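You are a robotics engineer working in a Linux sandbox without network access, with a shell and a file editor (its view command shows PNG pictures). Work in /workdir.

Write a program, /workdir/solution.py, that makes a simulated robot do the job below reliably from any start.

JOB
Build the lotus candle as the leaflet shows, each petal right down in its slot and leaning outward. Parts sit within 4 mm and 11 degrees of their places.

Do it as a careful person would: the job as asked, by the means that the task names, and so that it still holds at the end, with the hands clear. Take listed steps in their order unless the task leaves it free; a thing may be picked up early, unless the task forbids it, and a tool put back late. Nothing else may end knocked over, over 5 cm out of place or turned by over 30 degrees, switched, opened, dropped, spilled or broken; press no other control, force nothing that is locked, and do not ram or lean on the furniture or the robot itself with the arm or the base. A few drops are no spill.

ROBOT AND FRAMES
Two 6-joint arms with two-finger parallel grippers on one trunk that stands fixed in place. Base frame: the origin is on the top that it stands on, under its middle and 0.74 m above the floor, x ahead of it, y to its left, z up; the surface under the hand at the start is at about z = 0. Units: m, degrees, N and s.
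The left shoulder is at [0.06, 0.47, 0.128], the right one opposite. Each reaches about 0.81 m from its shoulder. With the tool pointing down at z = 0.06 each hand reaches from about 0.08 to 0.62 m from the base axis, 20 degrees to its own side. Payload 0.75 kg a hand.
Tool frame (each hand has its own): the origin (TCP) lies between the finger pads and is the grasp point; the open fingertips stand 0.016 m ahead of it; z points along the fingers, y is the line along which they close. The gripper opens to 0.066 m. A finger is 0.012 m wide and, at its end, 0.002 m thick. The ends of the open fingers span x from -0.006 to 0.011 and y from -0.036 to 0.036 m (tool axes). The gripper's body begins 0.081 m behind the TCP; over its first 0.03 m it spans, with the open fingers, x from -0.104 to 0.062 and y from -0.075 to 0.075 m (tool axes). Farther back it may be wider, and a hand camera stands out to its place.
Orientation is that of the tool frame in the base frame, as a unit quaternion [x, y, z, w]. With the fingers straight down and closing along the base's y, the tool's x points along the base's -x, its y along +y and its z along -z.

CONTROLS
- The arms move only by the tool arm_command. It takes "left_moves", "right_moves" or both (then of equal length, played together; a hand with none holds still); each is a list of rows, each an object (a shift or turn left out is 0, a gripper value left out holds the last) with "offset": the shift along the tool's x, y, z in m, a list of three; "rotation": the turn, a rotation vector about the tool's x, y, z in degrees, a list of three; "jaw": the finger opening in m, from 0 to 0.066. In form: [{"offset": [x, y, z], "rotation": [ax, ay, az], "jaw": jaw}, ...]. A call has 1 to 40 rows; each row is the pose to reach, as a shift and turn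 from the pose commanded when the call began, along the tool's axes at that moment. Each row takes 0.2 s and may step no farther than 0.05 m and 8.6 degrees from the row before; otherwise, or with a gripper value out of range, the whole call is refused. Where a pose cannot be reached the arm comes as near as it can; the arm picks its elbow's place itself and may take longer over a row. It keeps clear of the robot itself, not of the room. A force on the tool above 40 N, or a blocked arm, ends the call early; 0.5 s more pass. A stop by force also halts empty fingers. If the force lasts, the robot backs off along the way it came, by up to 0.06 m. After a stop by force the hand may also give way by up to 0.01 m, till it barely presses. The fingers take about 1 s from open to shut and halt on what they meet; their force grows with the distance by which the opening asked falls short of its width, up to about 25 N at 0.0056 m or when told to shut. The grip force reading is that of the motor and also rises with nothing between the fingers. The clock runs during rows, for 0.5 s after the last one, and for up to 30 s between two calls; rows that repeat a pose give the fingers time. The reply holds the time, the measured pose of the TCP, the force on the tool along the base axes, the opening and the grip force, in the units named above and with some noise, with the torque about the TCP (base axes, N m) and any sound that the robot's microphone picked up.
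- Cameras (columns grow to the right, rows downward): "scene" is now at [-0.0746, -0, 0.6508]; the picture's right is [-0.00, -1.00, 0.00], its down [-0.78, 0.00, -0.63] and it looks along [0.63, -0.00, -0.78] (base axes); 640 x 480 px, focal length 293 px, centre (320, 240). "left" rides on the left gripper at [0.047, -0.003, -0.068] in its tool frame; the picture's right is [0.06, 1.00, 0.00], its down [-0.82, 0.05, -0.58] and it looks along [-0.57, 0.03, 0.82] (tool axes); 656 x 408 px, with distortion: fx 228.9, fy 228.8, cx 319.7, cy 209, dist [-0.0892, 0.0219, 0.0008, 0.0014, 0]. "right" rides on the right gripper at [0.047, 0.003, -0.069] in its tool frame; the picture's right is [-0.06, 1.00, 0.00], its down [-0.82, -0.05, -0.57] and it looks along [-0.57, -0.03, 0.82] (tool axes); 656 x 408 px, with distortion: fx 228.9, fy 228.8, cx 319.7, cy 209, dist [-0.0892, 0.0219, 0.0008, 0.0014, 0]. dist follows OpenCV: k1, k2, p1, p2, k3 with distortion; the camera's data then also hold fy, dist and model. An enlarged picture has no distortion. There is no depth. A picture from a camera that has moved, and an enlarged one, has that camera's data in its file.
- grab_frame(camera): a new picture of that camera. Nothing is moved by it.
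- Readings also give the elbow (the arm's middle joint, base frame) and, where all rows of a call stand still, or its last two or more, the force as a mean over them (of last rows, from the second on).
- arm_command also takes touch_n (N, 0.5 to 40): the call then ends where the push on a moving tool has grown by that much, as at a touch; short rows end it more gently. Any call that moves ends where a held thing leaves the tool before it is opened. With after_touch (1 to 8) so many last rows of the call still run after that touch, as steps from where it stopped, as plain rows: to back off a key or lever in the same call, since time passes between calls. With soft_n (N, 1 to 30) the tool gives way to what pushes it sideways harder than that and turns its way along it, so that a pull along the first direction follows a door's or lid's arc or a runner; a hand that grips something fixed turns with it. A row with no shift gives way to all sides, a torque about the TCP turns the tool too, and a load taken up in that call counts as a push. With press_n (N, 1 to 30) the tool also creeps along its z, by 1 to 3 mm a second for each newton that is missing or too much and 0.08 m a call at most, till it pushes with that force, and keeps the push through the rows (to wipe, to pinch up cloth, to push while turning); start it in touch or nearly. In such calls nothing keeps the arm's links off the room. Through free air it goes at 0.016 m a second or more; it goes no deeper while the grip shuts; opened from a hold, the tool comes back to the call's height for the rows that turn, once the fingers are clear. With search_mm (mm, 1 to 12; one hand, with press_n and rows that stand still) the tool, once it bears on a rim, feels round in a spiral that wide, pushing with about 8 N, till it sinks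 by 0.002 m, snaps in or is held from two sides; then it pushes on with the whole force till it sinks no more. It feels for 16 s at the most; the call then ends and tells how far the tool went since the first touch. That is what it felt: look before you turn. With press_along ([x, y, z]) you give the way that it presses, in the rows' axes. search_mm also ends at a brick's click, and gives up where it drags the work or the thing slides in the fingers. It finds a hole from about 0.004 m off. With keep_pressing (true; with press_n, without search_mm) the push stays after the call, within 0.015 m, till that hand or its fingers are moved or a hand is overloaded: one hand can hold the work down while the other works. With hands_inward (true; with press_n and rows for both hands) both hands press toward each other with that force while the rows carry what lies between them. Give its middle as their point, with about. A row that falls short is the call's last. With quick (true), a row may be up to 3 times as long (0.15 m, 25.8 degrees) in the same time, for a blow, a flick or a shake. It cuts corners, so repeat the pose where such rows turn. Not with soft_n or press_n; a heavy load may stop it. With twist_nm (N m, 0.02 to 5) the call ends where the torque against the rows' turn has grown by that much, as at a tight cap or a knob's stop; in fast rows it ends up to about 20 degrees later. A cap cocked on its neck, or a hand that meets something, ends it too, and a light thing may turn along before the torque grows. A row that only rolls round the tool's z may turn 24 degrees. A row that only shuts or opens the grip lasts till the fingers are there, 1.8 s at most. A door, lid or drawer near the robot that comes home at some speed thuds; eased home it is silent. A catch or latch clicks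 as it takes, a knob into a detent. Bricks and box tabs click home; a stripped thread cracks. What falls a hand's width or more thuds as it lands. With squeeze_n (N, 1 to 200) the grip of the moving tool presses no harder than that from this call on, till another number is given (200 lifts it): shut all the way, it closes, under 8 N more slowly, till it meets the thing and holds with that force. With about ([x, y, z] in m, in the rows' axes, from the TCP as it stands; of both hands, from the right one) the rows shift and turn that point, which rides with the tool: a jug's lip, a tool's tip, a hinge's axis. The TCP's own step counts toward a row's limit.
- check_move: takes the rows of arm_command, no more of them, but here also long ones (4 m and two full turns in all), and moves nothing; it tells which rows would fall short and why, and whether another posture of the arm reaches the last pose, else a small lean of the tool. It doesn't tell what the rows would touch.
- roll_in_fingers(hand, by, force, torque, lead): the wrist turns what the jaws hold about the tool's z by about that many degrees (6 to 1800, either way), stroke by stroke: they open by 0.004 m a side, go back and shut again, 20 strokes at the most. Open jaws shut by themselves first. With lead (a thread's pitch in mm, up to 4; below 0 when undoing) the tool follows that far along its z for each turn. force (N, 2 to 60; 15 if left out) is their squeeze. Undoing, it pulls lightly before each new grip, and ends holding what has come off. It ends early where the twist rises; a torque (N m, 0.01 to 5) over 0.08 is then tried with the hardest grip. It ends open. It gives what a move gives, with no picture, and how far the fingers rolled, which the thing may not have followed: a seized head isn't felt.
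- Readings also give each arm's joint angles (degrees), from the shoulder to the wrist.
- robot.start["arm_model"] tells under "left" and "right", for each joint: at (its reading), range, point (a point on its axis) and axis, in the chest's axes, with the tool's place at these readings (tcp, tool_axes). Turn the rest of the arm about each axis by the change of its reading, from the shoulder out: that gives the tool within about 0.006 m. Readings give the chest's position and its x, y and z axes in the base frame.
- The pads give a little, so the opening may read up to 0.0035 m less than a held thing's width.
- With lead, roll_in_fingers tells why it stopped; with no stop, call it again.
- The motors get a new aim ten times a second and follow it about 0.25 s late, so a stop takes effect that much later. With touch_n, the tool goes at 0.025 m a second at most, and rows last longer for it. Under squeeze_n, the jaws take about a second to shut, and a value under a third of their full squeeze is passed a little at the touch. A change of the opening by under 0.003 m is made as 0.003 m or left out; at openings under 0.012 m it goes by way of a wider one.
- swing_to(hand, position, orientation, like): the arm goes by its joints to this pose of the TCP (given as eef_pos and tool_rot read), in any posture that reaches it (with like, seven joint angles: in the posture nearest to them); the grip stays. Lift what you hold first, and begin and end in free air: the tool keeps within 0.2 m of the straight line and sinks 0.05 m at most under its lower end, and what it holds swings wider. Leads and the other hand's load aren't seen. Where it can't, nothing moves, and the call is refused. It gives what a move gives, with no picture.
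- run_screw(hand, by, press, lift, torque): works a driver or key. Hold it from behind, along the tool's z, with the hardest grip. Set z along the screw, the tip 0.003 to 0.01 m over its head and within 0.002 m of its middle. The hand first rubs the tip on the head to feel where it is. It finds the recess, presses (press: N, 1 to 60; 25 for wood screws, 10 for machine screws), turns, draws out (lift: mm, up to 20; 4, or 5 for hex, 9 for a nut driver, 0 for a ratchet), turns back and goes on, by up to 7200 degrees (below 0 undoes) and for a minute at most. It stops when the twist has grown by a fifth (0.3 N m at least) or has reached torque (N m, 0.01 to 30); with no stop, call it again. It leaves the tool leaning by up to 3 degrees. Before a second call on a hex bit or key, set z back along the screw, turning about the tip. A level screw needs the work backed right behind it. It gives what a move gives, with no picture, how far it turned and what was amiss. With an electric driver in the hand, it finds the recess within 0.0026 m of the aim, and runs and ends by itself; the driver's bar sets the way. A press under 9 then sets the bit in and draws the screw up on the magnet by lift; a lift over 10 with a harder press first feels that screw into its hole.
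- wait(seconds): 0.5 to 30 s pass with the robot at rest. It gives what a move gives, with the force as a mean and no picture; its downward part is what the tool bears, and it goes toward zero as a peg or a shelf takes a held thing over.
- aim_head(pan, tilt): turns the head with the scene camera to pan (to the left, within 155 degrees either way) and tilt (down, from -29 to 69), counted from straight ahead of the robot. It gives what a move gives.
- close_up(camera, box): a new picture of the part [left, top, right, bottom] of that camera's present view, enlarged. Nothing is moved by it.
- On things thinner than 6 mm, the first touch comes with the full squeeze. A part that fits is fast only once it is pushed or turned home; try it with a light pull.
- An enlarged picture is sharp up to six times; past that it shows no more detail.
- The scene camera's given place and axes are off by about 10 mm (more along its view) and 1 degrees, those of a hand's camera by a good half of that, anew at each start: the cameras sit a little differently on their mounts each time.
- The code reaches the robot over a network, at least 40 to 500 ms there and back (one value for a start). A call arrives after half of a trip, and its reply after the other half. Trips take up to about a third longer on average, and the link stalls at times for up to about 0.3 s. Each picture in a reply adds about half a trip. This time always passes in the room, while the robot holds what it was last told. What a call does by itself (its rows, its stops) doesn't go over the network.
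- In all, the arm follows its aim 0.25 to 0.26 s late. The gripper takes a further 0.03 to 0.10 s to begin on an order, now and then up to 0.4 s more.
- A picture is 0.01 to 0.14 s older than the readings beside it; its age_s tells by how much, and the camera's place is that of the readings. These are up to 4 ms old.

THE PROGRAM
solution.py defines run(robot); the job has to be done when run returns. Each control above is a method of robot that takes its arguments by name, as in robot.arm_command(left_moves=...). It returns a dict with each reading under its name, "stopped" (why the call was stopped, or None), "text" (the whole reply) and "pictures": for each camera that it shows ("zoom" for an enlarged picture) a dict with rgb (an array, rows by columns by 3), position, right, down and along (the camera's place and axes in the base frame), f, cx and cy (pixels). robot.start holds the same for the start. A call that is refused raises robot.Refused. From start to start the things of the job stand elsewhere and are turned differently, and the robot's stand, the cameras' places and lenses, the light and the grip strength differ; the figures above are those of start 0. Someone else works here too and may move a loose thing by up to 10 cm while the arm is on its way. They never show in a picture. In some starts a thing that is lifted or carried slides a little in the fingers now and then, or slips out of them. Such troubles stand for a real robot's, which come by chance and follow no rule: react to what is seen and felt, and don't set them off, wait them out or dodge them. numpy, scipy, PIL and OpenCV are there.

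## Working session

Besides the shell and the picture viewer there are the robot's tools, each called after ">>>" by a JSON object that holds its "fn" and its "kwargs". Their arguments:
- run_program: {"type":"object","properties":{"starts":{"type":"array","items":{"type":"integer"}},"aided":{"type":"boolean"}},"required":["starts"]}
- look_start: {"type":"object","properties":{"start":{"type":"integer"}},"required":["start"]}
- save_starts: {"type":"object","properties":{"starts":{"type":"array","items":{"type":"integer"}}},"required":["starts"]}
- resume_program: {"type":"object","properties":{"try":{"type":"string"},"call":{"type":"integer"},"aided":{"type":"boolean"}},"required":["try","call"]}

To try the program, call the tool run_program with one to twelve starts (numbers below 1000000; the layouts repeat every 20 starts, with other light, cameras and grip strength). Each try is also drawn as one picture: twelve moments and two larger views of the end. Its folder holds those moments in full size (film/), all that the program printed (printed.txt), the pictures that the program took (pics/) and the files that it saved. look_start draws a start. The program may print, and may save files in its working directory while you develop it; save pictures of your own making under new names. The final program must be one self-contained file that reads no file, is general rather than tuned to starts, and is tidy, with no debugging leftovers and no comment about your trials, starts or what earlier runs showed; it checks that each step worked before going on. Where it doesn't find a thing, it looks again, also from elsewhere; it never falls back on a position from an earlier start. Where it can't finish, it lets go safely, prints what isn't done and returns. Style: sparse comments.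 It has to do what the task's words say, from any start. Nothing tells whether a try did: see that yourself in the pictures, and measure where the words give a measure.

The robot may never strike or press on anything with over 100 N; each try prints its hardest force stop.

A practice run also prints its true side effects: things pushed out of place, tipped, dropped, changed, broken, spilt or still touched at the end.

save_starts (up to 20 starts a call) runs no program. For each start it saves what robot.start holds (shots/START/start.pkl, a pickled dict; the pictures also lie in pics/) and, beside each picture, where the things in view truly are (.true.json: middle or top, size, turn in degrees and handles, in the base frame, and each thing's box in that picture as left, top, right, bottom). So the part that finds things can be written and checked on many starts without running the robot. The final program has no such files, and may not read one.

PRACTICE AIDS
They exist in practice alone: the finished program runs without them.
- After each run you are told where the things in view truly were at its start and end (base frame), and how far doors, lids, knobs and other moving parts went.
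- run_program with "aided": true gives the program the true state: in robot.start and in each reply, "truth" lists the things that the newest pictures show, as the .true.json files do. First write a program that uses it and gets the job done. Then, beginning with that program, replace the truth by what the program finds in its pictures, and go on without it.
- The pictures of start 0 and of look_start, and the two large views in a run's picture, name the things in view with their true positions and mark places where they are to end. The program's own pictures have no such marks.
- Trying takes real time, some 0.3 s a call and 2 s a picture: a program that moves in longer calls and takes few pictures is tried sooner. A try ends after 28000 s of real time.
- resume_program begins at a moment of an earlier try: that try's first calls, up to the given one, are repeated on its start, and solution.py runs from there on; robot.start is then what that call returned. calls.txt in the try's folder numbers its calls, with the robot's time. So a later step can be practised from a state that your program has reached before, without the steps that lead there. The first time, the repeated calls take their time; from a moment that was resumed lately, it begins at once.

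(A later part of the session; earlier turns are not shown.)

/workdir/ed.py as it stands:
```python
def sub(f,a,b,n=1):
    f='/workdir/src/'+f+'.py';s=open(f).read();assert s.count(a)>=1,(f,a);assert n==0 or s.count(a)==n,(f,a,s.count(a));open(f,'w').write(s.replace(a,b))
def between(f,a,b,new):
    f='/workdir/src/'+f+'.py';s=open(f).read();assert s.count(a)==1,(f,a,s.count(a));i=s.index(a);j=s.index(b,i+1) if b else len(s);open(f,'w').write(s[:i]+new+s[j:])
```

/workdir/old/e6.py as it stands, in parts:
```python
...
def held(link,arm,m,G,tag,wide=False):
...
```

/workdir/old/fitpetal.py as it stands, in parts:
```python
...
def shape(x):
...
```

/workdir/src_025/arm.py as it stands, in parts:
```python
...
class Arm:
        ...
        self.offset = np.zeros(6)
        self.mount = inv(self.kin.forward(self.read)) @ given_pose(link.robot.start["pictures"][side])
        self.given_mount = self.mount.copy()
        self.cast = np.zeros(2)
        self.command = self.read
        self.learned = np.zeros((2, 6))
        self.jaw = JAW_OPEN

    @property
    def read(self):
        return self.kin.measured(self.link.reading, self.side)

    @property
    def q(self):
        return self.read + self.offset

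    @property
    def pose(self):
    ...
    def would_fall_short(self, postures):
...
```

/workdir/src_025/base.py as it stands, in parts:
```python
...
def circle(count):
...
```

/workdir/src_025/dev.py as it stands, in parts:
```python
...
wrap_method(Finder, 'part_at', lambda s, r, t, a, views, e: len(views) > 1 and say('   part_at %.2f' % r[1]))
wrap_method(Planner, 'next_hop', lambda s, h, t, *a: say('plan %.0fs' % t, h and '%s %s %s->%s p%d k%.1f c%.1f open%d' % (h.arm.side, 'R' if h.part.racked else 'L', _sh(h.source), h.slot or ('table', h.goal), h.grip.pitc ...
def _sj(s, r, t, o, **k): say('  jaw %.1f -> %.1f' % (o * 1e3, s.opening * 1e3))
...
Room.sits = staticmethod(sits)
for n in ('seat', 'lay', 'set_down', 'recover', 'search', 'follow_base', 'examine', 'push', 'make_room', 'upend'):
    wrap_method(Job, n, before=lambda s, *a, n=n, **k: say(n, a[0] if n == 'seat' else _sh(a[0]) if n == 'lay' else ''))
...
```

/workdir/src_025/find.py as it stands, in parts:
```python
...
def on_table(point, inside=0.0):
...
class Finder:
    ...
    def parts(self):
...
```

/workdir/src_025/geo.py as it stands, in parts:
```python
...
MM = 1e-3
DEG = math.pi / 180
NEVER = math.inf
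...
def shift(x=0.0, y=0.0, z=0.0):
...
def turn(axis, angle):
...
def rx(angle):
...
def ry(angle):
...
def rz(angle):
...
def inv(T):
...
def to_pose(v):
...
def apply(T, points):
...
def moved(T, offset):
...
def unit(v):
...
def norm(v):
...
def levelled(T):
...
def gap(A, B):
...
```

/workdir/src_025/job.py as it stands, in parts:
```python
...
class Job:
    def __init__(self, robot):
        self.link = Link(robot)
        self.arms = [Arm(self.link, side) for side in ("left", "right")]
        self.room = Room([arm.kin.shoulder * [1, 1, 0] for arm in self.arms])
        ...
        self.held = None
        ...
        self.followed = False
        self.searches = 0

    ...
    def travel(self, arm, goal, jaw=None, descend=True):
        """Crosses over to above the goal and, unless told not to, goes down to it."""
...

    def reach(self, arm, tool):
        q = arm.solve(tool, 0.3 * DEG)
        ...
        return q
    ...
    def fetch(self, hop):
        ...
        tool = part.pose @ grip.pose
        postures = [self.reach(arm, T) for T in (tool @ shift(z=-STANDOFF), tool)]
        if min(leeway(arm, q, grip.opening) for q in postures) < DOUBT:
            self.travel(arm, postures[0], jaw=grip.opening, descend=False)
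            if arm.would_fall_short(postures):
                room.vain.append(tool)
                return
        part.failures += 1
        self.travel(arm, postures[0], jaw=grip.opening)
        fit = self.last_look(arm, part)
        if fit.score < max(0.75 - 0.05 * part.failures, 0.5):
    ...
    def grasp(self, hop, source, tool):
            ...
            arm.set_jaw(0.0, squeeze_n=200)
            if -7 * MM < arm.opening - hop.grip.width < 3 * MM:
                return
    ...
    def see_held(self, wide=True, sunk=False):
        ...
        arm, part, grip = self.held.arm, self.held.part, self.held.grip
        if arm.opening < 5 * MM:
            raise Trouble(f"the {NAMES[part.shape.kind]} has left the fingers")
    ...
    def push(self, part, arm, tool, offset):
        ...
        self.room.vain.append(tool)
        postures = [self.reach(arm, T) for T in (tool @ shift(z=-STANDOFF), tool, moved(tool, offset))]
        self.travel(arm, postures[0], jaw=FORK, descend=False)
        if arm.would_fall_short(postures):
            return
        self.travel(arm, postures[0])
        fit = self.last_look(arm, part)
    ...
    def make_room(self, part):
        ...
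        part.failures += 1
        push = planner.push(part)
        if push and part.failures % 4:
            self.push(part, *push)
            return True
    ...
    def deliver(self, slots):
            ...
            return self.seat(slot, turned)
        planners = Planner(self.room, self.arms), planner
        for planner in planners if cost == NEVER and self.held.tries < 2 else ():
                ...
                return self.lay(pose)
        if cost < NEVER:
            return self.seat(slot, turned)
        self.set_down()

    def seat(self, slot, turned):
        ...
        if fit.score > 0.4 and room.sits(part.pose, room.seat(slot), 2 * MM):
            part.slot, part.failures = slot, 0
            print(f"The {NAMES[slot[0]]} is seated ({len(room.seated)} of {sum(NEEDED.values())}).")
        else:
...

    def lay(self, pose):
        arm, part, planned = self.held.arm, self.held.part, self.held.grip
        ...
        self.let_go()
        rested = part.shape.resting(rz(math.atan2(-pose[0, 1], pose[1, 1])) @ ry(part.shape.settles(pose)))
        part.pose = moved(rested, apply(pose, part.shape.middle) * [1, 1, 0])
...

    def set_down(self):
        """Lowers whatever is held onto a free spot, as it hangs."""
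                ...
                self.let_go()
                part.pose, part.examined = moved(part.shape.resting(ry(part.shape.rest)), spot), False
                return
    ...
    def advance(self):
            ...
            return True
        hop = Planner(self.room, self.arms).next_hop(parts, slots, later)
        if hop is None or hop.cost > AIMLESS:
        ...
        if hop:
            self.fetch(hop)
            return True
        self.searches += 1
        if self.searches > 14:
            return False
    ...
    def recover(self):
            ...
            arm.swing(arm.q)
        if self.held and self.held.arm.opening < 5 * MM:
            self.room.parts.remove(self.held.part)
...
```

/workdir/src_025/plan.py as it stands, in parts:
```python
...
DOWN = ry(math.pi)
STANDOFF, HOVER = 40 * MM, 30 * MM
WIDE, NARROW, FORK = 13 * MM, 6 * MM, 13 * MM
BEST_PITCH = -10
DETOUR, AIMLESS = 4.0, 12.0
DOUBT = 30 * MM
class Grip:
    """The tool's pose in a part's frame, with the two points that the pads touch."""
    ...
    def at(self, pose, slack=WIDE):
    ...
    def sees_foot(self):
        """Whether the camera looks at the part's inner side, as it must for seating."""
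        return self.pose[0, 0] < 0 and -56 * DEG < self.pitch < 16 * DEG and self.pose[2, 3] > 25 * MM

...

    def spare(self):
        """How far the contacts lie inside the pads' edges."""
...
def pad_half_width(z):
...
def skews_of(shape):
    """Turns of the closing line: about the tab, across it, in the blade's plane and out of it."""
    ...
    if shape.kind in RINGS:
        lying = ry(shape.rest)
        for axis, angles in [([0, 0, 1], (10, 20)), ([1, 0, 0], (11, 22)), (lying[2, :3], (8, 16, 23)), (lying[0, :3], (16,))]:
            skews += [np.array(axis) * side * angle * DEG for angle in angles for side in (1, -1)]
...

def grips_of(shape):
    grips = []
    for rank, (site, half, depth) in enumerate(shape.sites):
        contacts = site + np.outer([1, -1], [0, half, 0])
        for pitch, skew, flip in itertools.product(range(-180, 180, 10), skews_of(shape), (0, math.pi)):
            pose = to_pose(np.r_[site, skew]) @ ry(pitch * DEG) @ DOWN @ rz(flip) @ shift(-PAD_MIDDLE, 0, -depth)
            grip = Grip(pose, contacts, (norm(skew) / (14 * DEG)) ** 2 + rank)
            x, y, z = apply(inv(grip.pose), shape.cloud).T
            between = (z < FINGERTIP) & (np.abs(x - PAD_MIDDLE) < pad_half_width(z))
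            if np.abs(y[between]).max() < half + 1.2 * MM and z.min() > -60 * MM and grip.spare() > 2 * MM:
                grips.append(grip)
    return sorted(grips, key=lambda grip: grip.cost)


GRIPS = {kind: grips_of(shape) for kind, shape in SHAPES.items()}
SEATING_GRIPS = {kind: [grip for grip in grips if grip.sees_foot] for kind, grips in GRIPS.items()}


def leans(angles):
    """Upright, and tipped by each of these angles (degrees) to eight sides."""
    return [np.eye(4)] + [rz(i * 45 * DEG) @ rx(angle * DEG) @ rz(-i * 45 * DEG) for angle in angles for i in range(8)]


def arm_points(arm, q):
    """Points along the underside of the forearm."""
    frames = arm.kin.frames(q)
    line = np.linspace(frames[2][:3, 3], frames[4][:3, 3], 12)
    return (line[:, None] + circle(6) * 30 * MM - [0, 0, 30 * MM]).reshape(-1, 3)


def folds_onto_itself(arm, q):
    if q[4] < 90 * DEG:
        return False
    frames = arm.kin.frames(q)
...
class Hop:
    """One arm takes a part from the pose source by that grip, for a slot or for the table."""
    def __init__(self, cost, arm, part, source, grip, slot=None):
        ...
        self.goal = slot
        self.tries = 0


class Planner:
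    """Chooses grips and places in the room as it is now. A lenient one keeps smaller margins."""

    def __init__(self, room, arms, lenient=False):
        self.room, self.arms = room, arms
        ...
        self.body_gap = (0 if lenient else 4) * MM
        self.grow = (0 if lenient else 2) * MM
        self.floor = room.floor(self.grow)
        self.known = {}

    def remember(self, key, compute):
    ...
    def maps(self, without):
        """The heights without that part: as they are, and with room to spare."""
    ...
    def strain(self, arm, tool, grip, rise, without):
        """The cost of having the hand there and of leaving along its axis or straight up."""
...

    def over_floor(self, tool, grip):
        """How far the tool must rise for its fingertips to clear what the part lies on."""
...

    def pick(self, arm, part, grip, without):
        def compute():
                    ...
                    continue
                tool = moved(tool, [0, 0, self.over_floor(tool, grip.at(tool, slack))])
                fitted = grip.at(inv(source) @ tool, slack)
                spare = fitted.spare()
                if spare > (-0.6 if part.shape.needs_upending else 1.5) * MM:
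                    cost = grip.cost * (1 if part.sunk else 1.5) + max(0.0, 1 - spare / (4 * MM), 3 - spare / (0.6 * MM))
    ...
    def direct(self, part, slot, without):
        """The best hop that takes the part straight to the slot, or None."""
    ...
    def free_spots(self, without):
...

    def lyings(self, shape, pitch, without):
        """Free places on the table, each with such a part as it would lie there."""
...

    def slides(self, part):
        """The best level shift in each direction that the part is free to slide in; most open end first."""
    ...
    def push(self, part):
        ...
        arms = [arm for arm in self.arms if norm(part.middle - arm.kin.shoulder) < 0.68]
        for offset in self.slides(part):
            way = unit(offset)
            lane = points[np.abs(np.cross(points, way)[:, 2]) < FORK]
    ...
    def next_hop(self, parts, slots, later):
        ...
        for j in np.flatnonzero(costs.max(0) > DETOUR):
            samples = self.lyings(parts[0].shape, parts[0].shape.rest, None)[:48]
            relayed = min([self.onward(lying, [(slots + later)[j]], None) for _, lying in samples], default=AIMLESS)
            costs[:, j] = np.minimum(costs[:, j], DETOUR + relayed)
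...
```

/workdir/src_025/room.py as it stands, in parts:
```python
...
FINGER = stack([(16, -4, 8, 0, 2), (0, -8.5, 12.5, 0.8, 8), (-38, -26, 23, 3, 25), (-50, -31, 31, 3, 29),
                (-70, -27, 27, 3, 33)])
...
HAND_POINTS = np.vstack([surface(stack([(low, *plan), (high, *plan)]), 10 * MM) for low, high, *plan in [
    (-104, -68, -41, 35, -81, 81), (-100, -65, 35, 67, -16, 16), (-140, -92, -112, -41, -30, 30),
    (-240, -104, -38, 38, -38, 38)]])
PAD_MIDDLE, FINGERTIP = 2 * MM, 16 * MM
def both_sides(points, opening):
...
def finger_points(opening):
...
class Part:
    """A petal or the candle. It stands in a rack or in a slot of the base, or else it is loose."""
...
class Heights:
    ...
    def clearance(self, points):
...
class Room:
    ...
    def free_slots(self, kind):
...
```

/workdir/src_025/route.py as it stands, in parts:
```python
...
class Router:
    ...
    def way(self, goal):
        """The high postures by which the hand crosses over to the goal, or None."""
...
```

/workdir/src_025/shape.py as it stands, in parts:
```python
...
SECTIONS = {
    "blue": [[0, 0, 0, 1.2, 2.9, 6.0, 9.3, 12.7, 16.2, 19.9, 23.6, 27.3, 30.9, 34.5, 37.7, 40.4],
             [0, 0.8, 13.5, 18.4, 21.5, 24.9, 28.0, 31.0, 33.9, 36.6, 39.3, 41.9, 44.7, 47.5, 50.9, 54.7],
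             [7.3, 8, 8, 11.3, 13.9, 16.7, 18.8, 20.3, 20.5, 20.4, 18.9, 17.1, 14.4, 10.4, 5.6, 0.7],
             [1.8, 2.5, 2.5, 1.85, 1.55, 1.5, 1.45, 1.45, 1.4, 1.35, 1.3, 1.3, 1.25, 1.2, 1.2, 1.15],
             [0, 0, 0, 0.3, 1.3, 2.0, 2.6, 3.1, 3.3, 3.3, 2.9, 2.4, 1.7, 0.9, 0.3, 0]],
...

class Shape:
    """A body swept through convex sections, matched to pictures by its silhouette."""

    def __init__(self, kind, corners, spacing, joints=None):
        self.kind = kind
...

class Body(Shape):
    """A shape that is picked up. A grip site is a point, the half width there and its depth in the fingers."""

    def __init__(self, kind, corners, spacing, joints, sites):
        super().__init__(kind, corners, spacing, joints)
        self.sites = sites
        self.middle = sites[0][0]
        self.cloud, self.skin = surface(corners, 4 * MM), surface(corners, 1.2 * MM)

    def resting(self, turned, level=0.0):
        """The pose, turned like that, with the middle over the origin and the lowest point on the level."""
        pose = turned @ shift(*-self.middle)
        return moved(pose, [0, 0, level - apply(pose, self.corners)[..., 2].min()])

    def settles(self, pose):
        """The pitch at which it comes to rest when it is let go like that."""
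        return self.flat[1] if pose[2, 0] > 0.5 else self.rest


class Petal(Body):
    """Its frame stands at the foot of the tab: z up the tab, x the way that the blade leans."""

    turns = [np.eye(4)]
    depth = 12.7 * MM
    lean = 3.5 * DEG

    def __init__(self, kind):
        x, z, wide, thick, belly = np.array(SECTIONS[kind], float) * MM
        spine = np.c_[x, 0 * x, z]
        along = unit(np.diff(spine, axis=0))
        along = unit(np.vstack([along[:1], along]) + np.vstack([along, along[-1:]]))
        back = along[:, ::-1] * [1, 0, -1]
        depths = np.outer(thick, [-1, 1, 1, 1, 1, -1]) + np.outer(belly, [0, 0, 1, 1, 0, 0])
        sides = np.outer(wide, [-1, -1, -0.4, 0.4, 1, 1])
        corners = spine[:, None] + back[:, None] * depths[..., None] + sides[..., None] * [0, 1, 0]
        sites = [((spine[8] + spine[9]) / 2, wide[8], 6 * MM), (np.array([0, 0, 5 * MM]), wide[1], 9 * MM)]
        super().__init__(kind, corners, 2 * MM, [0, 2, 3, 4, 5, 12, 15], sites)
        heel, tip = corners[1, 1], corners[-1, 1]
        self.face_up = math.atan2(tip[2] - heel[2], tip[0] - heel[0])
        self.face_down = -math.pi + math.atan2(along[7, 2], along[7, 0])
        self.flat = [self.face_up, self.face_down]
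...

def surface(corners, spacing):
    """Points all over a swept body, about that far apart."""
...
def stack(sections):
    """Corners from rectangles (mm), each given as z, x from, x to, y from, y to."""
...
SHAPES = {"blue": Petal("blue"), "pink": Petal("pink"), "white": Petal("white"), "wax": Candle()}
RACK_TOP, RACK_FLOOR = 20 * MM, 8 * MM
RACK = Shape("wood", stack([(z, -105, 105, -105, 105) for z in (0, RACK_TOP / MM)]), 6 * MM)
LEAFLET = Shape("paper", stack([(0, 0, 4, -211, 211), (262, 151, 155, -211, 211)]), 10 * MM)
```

View /workdir/v/a.png

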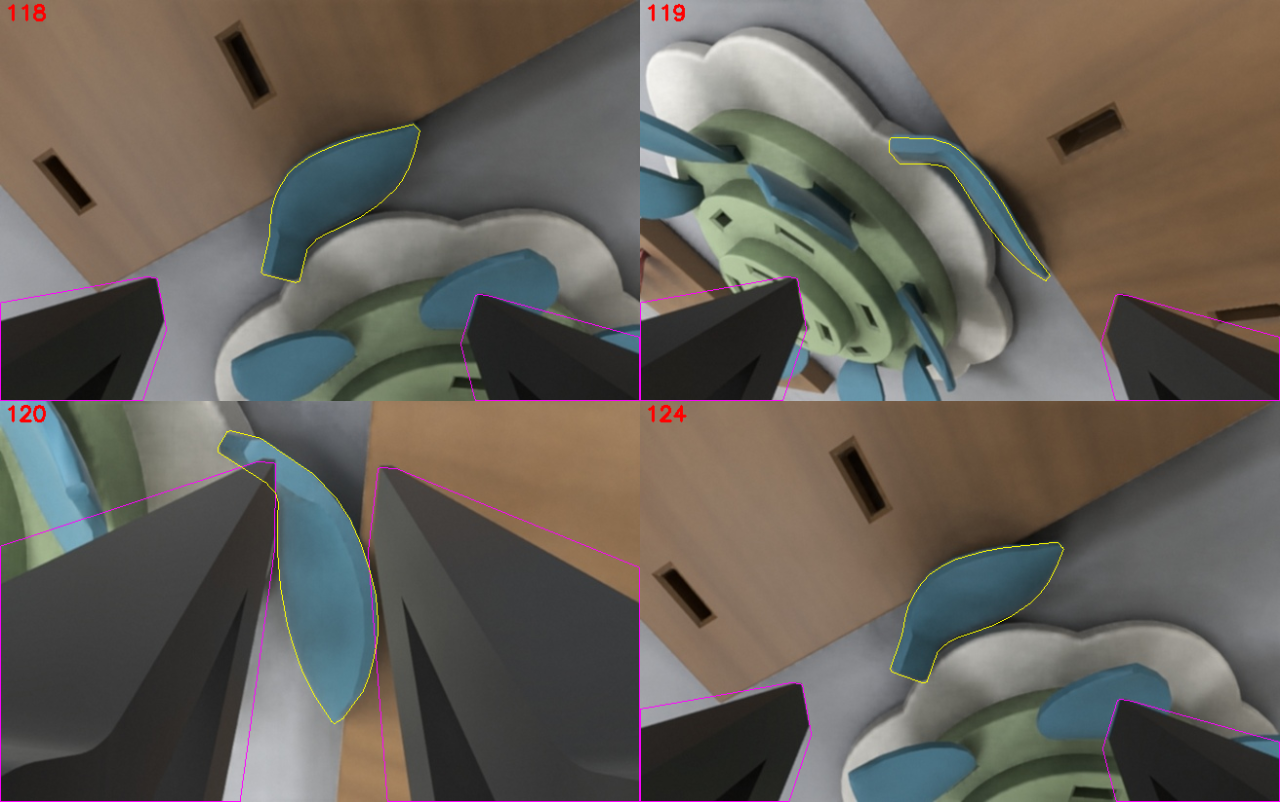

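```bash
cd /workdir && cp -r src src_026 && python - <<'E'
from ed import *
# ---- shapes
between('shape','''class Body(Shape):''','''def surface(corners''','''class Body(Shape):
    """A shape that is picked up.

    A grip site is a frame whose y the fingers close along, the half width there and its depth in the fingers.
    The stages are the pitches that it may lie at; each takes one more change of grip than the one before.
    """

    def __init__(self, kind, corners, spacing, joints, sites):
        super().__init__(kind, corners, spacing, joints)
        self.sites = sites
        self.middle = sites[0][0][:3, 3]
        self.cloud, self.skin = surface(corners, 4 * MM), surface(corners, 1.2 * MM)
        self.prop_gap = None

    def resting(self, turned, level=0.0):
        """The pose, turned like that, with the middle over the origin and the lowest point on the level."""
        pose = turned @ shift(*-self.middle)
        return moved(pose, [0, 0, level - apply(pose, self.corners)[..., 2].min()])

    def ways_down(self):
        """Poses in which it may be let go, each with its cost and the stage that it comes to lie at."""
        return [(0.0, self.resting(ry(pitch)), stage) for stage, pitch in enumerate(self.stages)]


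class Petal(Body):
    """Its frame stands at the foot of the tab: z up the tab, x the way that the blade leans."""

    turns = [np.eye(4)]
    depth = 12.7 * MM
    lean = 3.5 * DEG

    def __init__(self, kind):
        x, z, wide, thick, belly = np.array(SECTIONS[kind], float) * MM
        spine = np.c_[x, 0 * x, z]
        along = unit(np.diff(spine, axis=0))
        along = unit(np.vstack([along[:1], along]) + np.vstack([along, along[-1:]]))
        back, slope = along[:, ::-1] * [1, 0, -1], np.arctan2(along[:, 0], along[:, 2])
        depths = np.outer(thick, [-1, 1, 1, 1, 1, -1]) + np.outer(belly, [0, 0, 1, 1, 0, 0])
        sides = np.outer(wide, [-1, -1, -0.4, 0.4, 1, 1])
        corners = spine[:, None] + back[:, None] * depths[..., None] + sides[..., None] * [0, 1, 0]
        sites = [(shift(*(spine[8] + spine[9]) / 2), wide[8], 6 * MM), (shift(z=5 * MM), wide[1], 9 * MM)]
        rims = [shift(*spine[i]) @ ry(slope[i]) @ shift(0.6 * MM, side * (wide[i] - 5 * MM)) @ rz(side * 8 * DEG)
                for i in (6, 9, 12) for side in (1, -1)]
        pinches = rims + [shift(z=6 * MM), shift(*spine[13]) @ ry(slope[13])]
        sites += [(frame @ rz(90 * DEG), PINCH / 2, 11 * MM) for frame in pinches]
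        super().__init__(kind, corners, 2 * MM, [0, 2, 3, 4, 5, 12, 15], sites)
        heel, weight = corners[1, 1], spine[7] + back[7] * MM
        self.flat = self.stages = [rise(corners[-1, 1] - heel), rise(along[7]) - math.pi]
        self.toppling = rise(weight) - 75 * DEG, rise(spine[-1] - weight) + 80 * DEG
        if self.flat[0] > 75 * DEG:
            prop = (corners[13, 2] - heel) * [1, 0, 1]
            self.stages = [rise(prop) - math.asin(RACK_TOP / norm(prop))] + self.flat
            self.prop_gap = apply(self.resting(ry(self.stages[0])), corners[13, 2])[0]
        blade = shift(*self.middle) @ ry(slope[8])
        self.flips = [blade @ turn(axis, math.pi) @ inv(blade) for axis in range(3)]

    def ways_down(self):
        face_up, (low, high) = self.flat[0], self.toppling
        tipped = [(lean, ry(face_up + lean * DEG)) for lean in (-15, 15, -30, 30, 50, 65, 80) if low < face_up + lean * DEG < high]
        rolled = [(1.5 * roll, rx(roll * DEG) @ ry(face_up)) for roll in (-40, 40, -58, 58)]
        return super().ways_down() + [(abs(off) / 25, self.resting(turned), self.stages.index(face_up))
                                      for off, turned in tipped + rolled]


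class Candle(Body):
    turns = [rz(angle * DEG) for angle in range(0, 360, 15)]
    depth = 13.2 * MM
    lean = 0.0
    height = 70.7 * MM
    flat = stages = [0.0, 90 * DEG]
    flips = []

    def __init__(self):
        rings = [(13.4, 0), (15.5, 2.1), (15.5, 68.6), (13.4, 70.7)]
        corners = np.array([circle(32) * radius + [0, 0, z] for radius, z in rings]) * MM
        super().__init__("wax", corners, 3 * MM, None, [(shift(z=58 * MM), 15.5 * MM, 5 * MM)])


def rise(vector):
    return math.atan2(vector[2], vector[0])


''')
sub('shape','''RACK_TOP, RACK_FLOOR = 20 * MM, 8 * MM
''','')
sub('shape','''}


class Shape:''','''}
RACK_HALF, RACK_TOP, RACK_FLOOR = 105 * MM, 20 * MM, 8 * MM
PINCH = 6 * MM


class Shape:''')
sub('shape','''stack([(z, -105, 105, -105, 105) for z in (0, RACK_TOP / MM)])''','''stack(np.array([(z, *[-RACK_HALF, RACK_HALF] * 2) for z in (0, RACK_TOP)]) / MM)''')
# ---- grips
between('plan','''    @property
    def can_pivot''','''    def spare''','')
sub('plan','''        return self.pose[0, 0] < 0 and -56 * DEG < self.pitch < 16 * DEG and self.pose[2, 3] > 25 * MM''',
'''        return self.width > 20 * MM and self.pose[0, 0] < 0 and -56 * DEG < self.pitch < 16 * DEG''')
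sub('plan','''DETOUR, AIMLESS = 4.0, 12.0''','''DETOUR, AIMLESS, STAGE = 4.0, 12.0, 16.0''')
sub('plan','''ry(shape.rest)
        for axis''','''ry(shape.flat[0])
        for axis''')
between('plan','''def grips_of(shape):''','''def leans(''','''def grips_of(shape):
    grips = []
    for rank, (site, half, depth) in enumerate(shape.sites):
        contacts = apply(site, np.outer([1, -1], [0, half, 0]))
        pitches, skews = (range(-180, 180, 10), skews_of(shape)) if rank < 2 else (range(-180, 180, 20), [np.zeros(3)])
        for pitch, skew, flip in itertools.product(pitches, skews, (0, math.pi)):
            pose = site @ to_pose(np.r_[0, 0, 0, skew]) @ ry(pitch * DEG) @ DOWN @ rz(flip) @ shift(-PAD_MIDDLE, 0, -depth)
            grip = Grip(pose, contacts, (norm(skew) / (14 * DEG)) ** 2 + min(rank ** 2, 4))
            x, y, z = apply(inv(grip.pose), shape.cloud).T
            between = (z < FINGERTIP) & (np.abs(x - PAD_MIDDLE) < pad_half_width(z))
            if np.abs(y[between]).max() < half + 1.2 * MM and z.min() > -60 * MM and grip.spare() > 2 * MM:
                grips.append(grip)
    return sorted(grips, key=lambda grip: grip.cost)


GRIPS = {kind: grips_of(shape) for kind, shape in SHAPES.items()}
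SEATING_GRIPS = {kind: [grip for grip in grips if grip.sees_foot] for kind, grips in GRIPS.items()}
WAYS_DOWN = {kind: shape.ways_down() for kind, shape in SHAPES.items()}


def releases(kind, grip):
    """Those of the ways down that leave room for a hand with this grip, cheapest first."""
    found = []
    tips = np.vstack([finger_points(opening) for opening in (grip.width, grip.opening)])
    for cost, pose, stage in WAYS_DOWN[kind]:
        tool = pose @ grip.pose
        if tool[2, 2] < -0.4:
            drop = max(0.5 * MM, MM - apply(tool, tips)[:, 2].min(), 7 * MM - apply(tool, HAND_POINTS)[:, 2].min())
            found += [(cost + stage * STAGE + drop / (5 * MM), moved(pose, [0, 0, drop]), stage)] * int(drop < 9 * MM)
    return sorted(found, key=lambda way: way[0])


''')
sub('plan','''class Planner:''','''Laying = namedtuple("Laying", "cost pose rested")


class Planner:''')
sub('plan','''        self.grow = (0 if lenient else 2) * MM
''','''        self.grow = (0 if lenient else 2) * MM
        self.least_spare = (-0.6 if lenient else 1.5) * MM
''')
between('plan','''    def over_floor(self''','''    def pick(self''','''    def rise_needed(self, tool, grip, without):
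        """How far the tool must rise for its fingertips to clear what the part lies on."""
        tips = np.vstack([both_sides(FINGER[0], opening) for opening in (grip.width, grip.opening)]).reshape(-1, 3)
        return max(0.0, 0.7 * MM - self.maps(without)[0].clearance(apply(tool, tips)))

''')
sub('plan','self.over_floor(tool, grip.at(tool, slack))','self.rise_needed(tool, grip.at(tool, slack), without)')
sub('plan','''if spare > (-0.6 if part.shape.needs_upending else 1.5) * MM:''','''if spare > self.least_spare:''')
between('plan','''    def lyings(self''','''    def slides(self''','''    def lyings(self, shape, stage, without):
        """Free places, each with such a part as it would lie there: on the table, or propped on a rack's edge."""
        def compute():
            pose = shape.resting(ry(shape.stages[stage]))
            if stage == 0 and shape.prop_gap:
                edges = [levelled(rack) @ rz(angle * DEG) @ shift(-RACK_HALF - shape.prop_gap, y)
                         for rack in self.room.racks for angle in range(0, 360, 90) for y in np.linspace(-0.08, 0.08, 9)]
                places = [place for place in edges if on_table(place[:3, 3], 0.07)
                          and self.maps(without)[1].clearance(apply(place @ pose, shape.cloud)) > -7.5 * MM]
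            else:
                places = [shift(*spot) @ rz(yaw * DEG) for spot in self.free_spots(without) for yaw in range(0, 360, 30)]
            return [(place, Part(shape, place @ pose)) for place in places]

        return self.remember(("lyings", shape, stage, without), compute)

    def onward(self, lying, stage, slots, without):
        """The cost of the next hop from there: to one of the slots, or to an earlier stage."""
        kind = lying.shape.kind
        if stage:
            grips = self.remember(("turning", kind, stage), lambda: [
                grip for grip in GRIPS[kind] if grip.cost in (0, 1) and any(way[2] < stage for way in releases(kind, grip))])
            hops = [self.pick(arm, lying, grip, without) for grip in grips for arm in self.arms]
        else:
            hops = [self.direct(lying, slot, without) for slot in slots]
        return min([hop.cost for hop in hops if hop] + [AIMLESS + 5 * abs(lying.pose[1, 3])])

    def rests(self, part, stage, slots):
        """The lyings, each with the cost of going on from there; best first."""
        def compute():
            found = [(self.onward(lying, stage, slots, part), place, lying.pose)
                     for place, lying in self.lyings(part.shape, stage, part)]
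            return sorted(found, key=lambda option: option[0])

        return self.remember(("rests", part, stage, tuple(slots)), compute)

    def laying(self, arm, part, grip, slots, limit=NEVER):
        """The best way, cheaper than the limit, to lay the held part down and go on from there; or None."""
        best = None
        for cost, pose, stage in releases(part.shape.kind, grip)[:4]:
            for onward, place, rested in self.rests(part, stage, slots) if cost < limit else []:
                if cost + onward >= limit:
                    break
                total = cost + onward + self.strain(arm, place @ pose @ grip.pose, grip, STANDOFF, part)
                if total < limit:
                    best, limit = Laying(total, place @ pose, rested), total
        return best

    def detour(self, part, slots):
        """The best hop that lays the part where it can be taken anew, at the worst just as it hangs; or None."""
        picks = filter(None, (self.pick(arm, part, grip, part) for grip in GRIPS[part.shape.kind] for arm in self.arms))
        options = [(hop.cost + min([way[0] for way in releases(part.shape.kind, hop.grip)] + [4 * STAGE]), hop) for hop in picks]
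        best = None
        for _, hop in sorted(options, key=lambda option: option[0])[:24]:
            limit = best.cost if best else NEVER
            laying = self.laying(hop.arm, part, hop.grip, slots, limit - hop.cost)
            cost = hop.cost + (laying.cost if laying else 4 * STAGE)
            if cost < limit:
                best = Hop(cost, hop.arm, part, hop.source, hop.grip)
        return best

''')
sub('plan','''        for offset in self.slides(part):
''','''        slides = self.slides(part)
        tried = part.failures % max(len(slides), 1)
        for offset in slides[tried:] + slides[:tried]:
''')
sub('plan','''            samples = self.lyings(parts[0].shape, parts[0].shape.rest, None)[:48]
            relayed = min([self.onward(lying, [(slots + later)[j]], None) for _, lying in samples], default=AIMLESS)''',
'''            samples = self.lyings(parts[0].shape, 0, None)[:48]
            relayed = min([self.onward(lying, 0, [(slots + later)[j]], None) for _, lying in samples], default=AIMLESS)''')
# ---- job
sub('job','''        postures = [self.reach(arm, T) for T in (tool @ shift(z=-STANDOFF), tool, moved(tool, offset))]
        self.travel(arm, postures[0], jaw=FORK, descend=False)
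        if arm.would_fall_short(postures):
            return
''','''        postures = [self.reach(arm, T) for T in (tool @ shift(z=-STANDOFF), tool)]
        self.travel(arm, postures[0], jaw=FORK, descend=False)
        while arm.would_fall_short(postures + [self.reach(arm, moved(tool, offset))]):
            offset = 0.7 * offset
            if norm(offset) < 0.02:
                return
''')
sub('job','''        part.failures += 1
        push = planner.push(part)
''','''        push = planner.push(part)
        part.failures += 1
''')
between('job','''        planners = Planner(self.room, self.arms), planner''','''        if cost < NEVER:
            return self.seat(slot, turned)
        self.set_down()''','''        laying = self.plan(Planner.laying, arm, part, grip, wanted or self.room.free_slots(part.shape.kind)[:1])
        if laying:
            return self.lay(laying.pose, laying.rested)
''')
sub('job','def lay(self, pose):','def lay(self, pose, rested):')
between('job','''        rested = part.shape.resting(rz(''','''    def set_down''','''        part.pose, part.examined = rested, gap(rested, pose)[1] < 20 * DEG

''')
sub('job','ry(part.shape.rest)','ry(part.shape.flat[0])')
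between('job','''        hop = Planner(self.room, self.arms).next_hop''','''        if hop:
            self.fetch(hop)
            return True
        self.searches''','''        hop = self.plan(Planner.next_hop, parts, slots, later)
''')
sub('job','''    def reach(self, arm, tool):''','''    def plan(self, method, *arguments):
        """The plan with full margins, or the lenient one where that is much better."""
        plans = [method(Planner(self.room, self.arms), *arguments)]
        if plans[0] is None or plans[0].cost > AIMLESS:
            plans.append(method(Planner(self.room, self.arms, lenient=True), *arguments))
        return min(filter(None, plans), key=lambda plan: plan.cost, default=None)

    def reach(self, arm, tool):''')
sub('job','''            part.slot, part.failures = slot, 0
''','''            part.slot, part.failures, self.stalls = slot, 0, 0
''')
sub('job','self.searches','self.stalls',0)
sub('job','''            if -7 * MM < arm.opening - hop.grip.width < 3 * MM:''','''            if self.held.grips and -7 * MM < arm.opening - hop.grip.width < 3 * MM:''')
sub('job','''        if arm.opening < 5 * MM:''','''        if not self.held.grips:''')
sub('job','''self.held and self.held.arm.opening < 5 * MM:''','''self.held and not self.held.grips:''')
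sub('plan','''        self.tries = 0
''','''        self.tries = 0

    @property
    def grips(self):
        """Whether the shut fingers have anything between them."""
        return self.arm.opening > 0.12 * self.grip.width
''')
sub('dev',", 'upend')",")")
sub('dev',"'%s %s %s->%s p%d k%.1f c%.1f open%d' % (","'w%d %s %s %s->%s p%d k%.1f c%.1f open%d' % (h.grip.width * 1e3, ")
E
head -16 src/geo.py; grep -n "\.rest\b\|needs_upending\|settles\|face_up\|face_down\|self.floor" src/*.py
```

```text
import itertools
import math
from contextlib import ExitStack, contextmanager
from functools import partial

import cv2
import numpy as np
from scipy.optimize import linear_sum_assignment
from scipy.spatial.transform import Rotation

MM = 1e-3
DEG = math.pi / 180
NEVER = math.inf


# ---------------------------------------------------------------- geometry
src/find.py:97:        self.floor, self.tops = room.floor(0.0), room.floor(0.0)
src/find.py:135:        around = self.floor.at(self.view.on_level(anchor, 0.015) + circle(12) * 0.02)
src/find.py:185:        over_floor, over_all = (np.percentile(points[:, 2] - h.at(points), 3) * (not sunk) for h in (self.floor, self.tops))
src/plan.py:137:        self.floor = room.floor(self.grow)
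src/plan.py:341:                tool = moved(tool, [0, 0, 2 * MM - self.floor.clearance(apply(tool, tips))])
src/room.py:168:        heights = Heights(np.maximum(self.floor(grow).grid, self.clutter, dtype=np.float32))
src/shape.py:160:        face_up, (low, high) = self.flat[0], self.toppling
src/shape.py:161:        tipped = [(lean, ry(face_up + lean * DEG)) for lean in (-15, 15, -30, 30, 50, 65, 80) if low < face_up + lean * DEG < high]
src/shape.py:162:        rolled = [(1.5 * roll, rx(roll * DEG) @ ry(face_up)) for roll in (-40, 40, -58, 58)]
src/shape.py:163:        return super().ways_down() + [(abs(off) / 25, self.resting(turned), self.stages.index(face_up))
```

```bash
cd /workdir && ls && wc -l src/*.py && cat build.sh
```

```text
build.sh
dv.sh
ed.py
ends.py
lib.py
mont.py
old
pics
rr.py
runs
scn.py
shots
solution.py
src
src_022
src_024
src_025
src_026
st.py
start0
sum.py
sv.py
sv2.py
t10.py
t11.py
t12.py
t13.py
t14.py
t15.py
t16.py
t17.py
t18.py
t19.py
t20.py
t21.py
t22.py
t23.py
t24.py
t25.py
t26.py
t27.py
t28.py
t29.py
t30.py
t31.py
t32.py
t33.py
t4.py
t5.py
t6.py
t7.py
t8.py
t9.py
v
   200 src/arm.py
   116 src/base.py
    54 src/calib.py
    93 src/dev.py
   253 src/eyes.py
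   214 src/find.py
   104 src/geo.py
   507 src/job.py
    68 src/kin.py
   381 src/plan.py
   183 src/room.py
    91 src/route.py
   205 src/shape.py
   235 src/view.py
    31 src/x1.py
  2735 total
#!/bin/bash
# ./build.sh [dev [extra]]
cd /workdir/src && cat geo.py kin.py view.py base.py shape.py room.py find.py arm.py calib.py plan.py route.py eyes.py job.py ${1:+dev.py} ${2:+$2.py} > ../solution.py && cd .. && python -c "import ast;ast.parse(open('solution.py').read())" && wc -l solution.py
```

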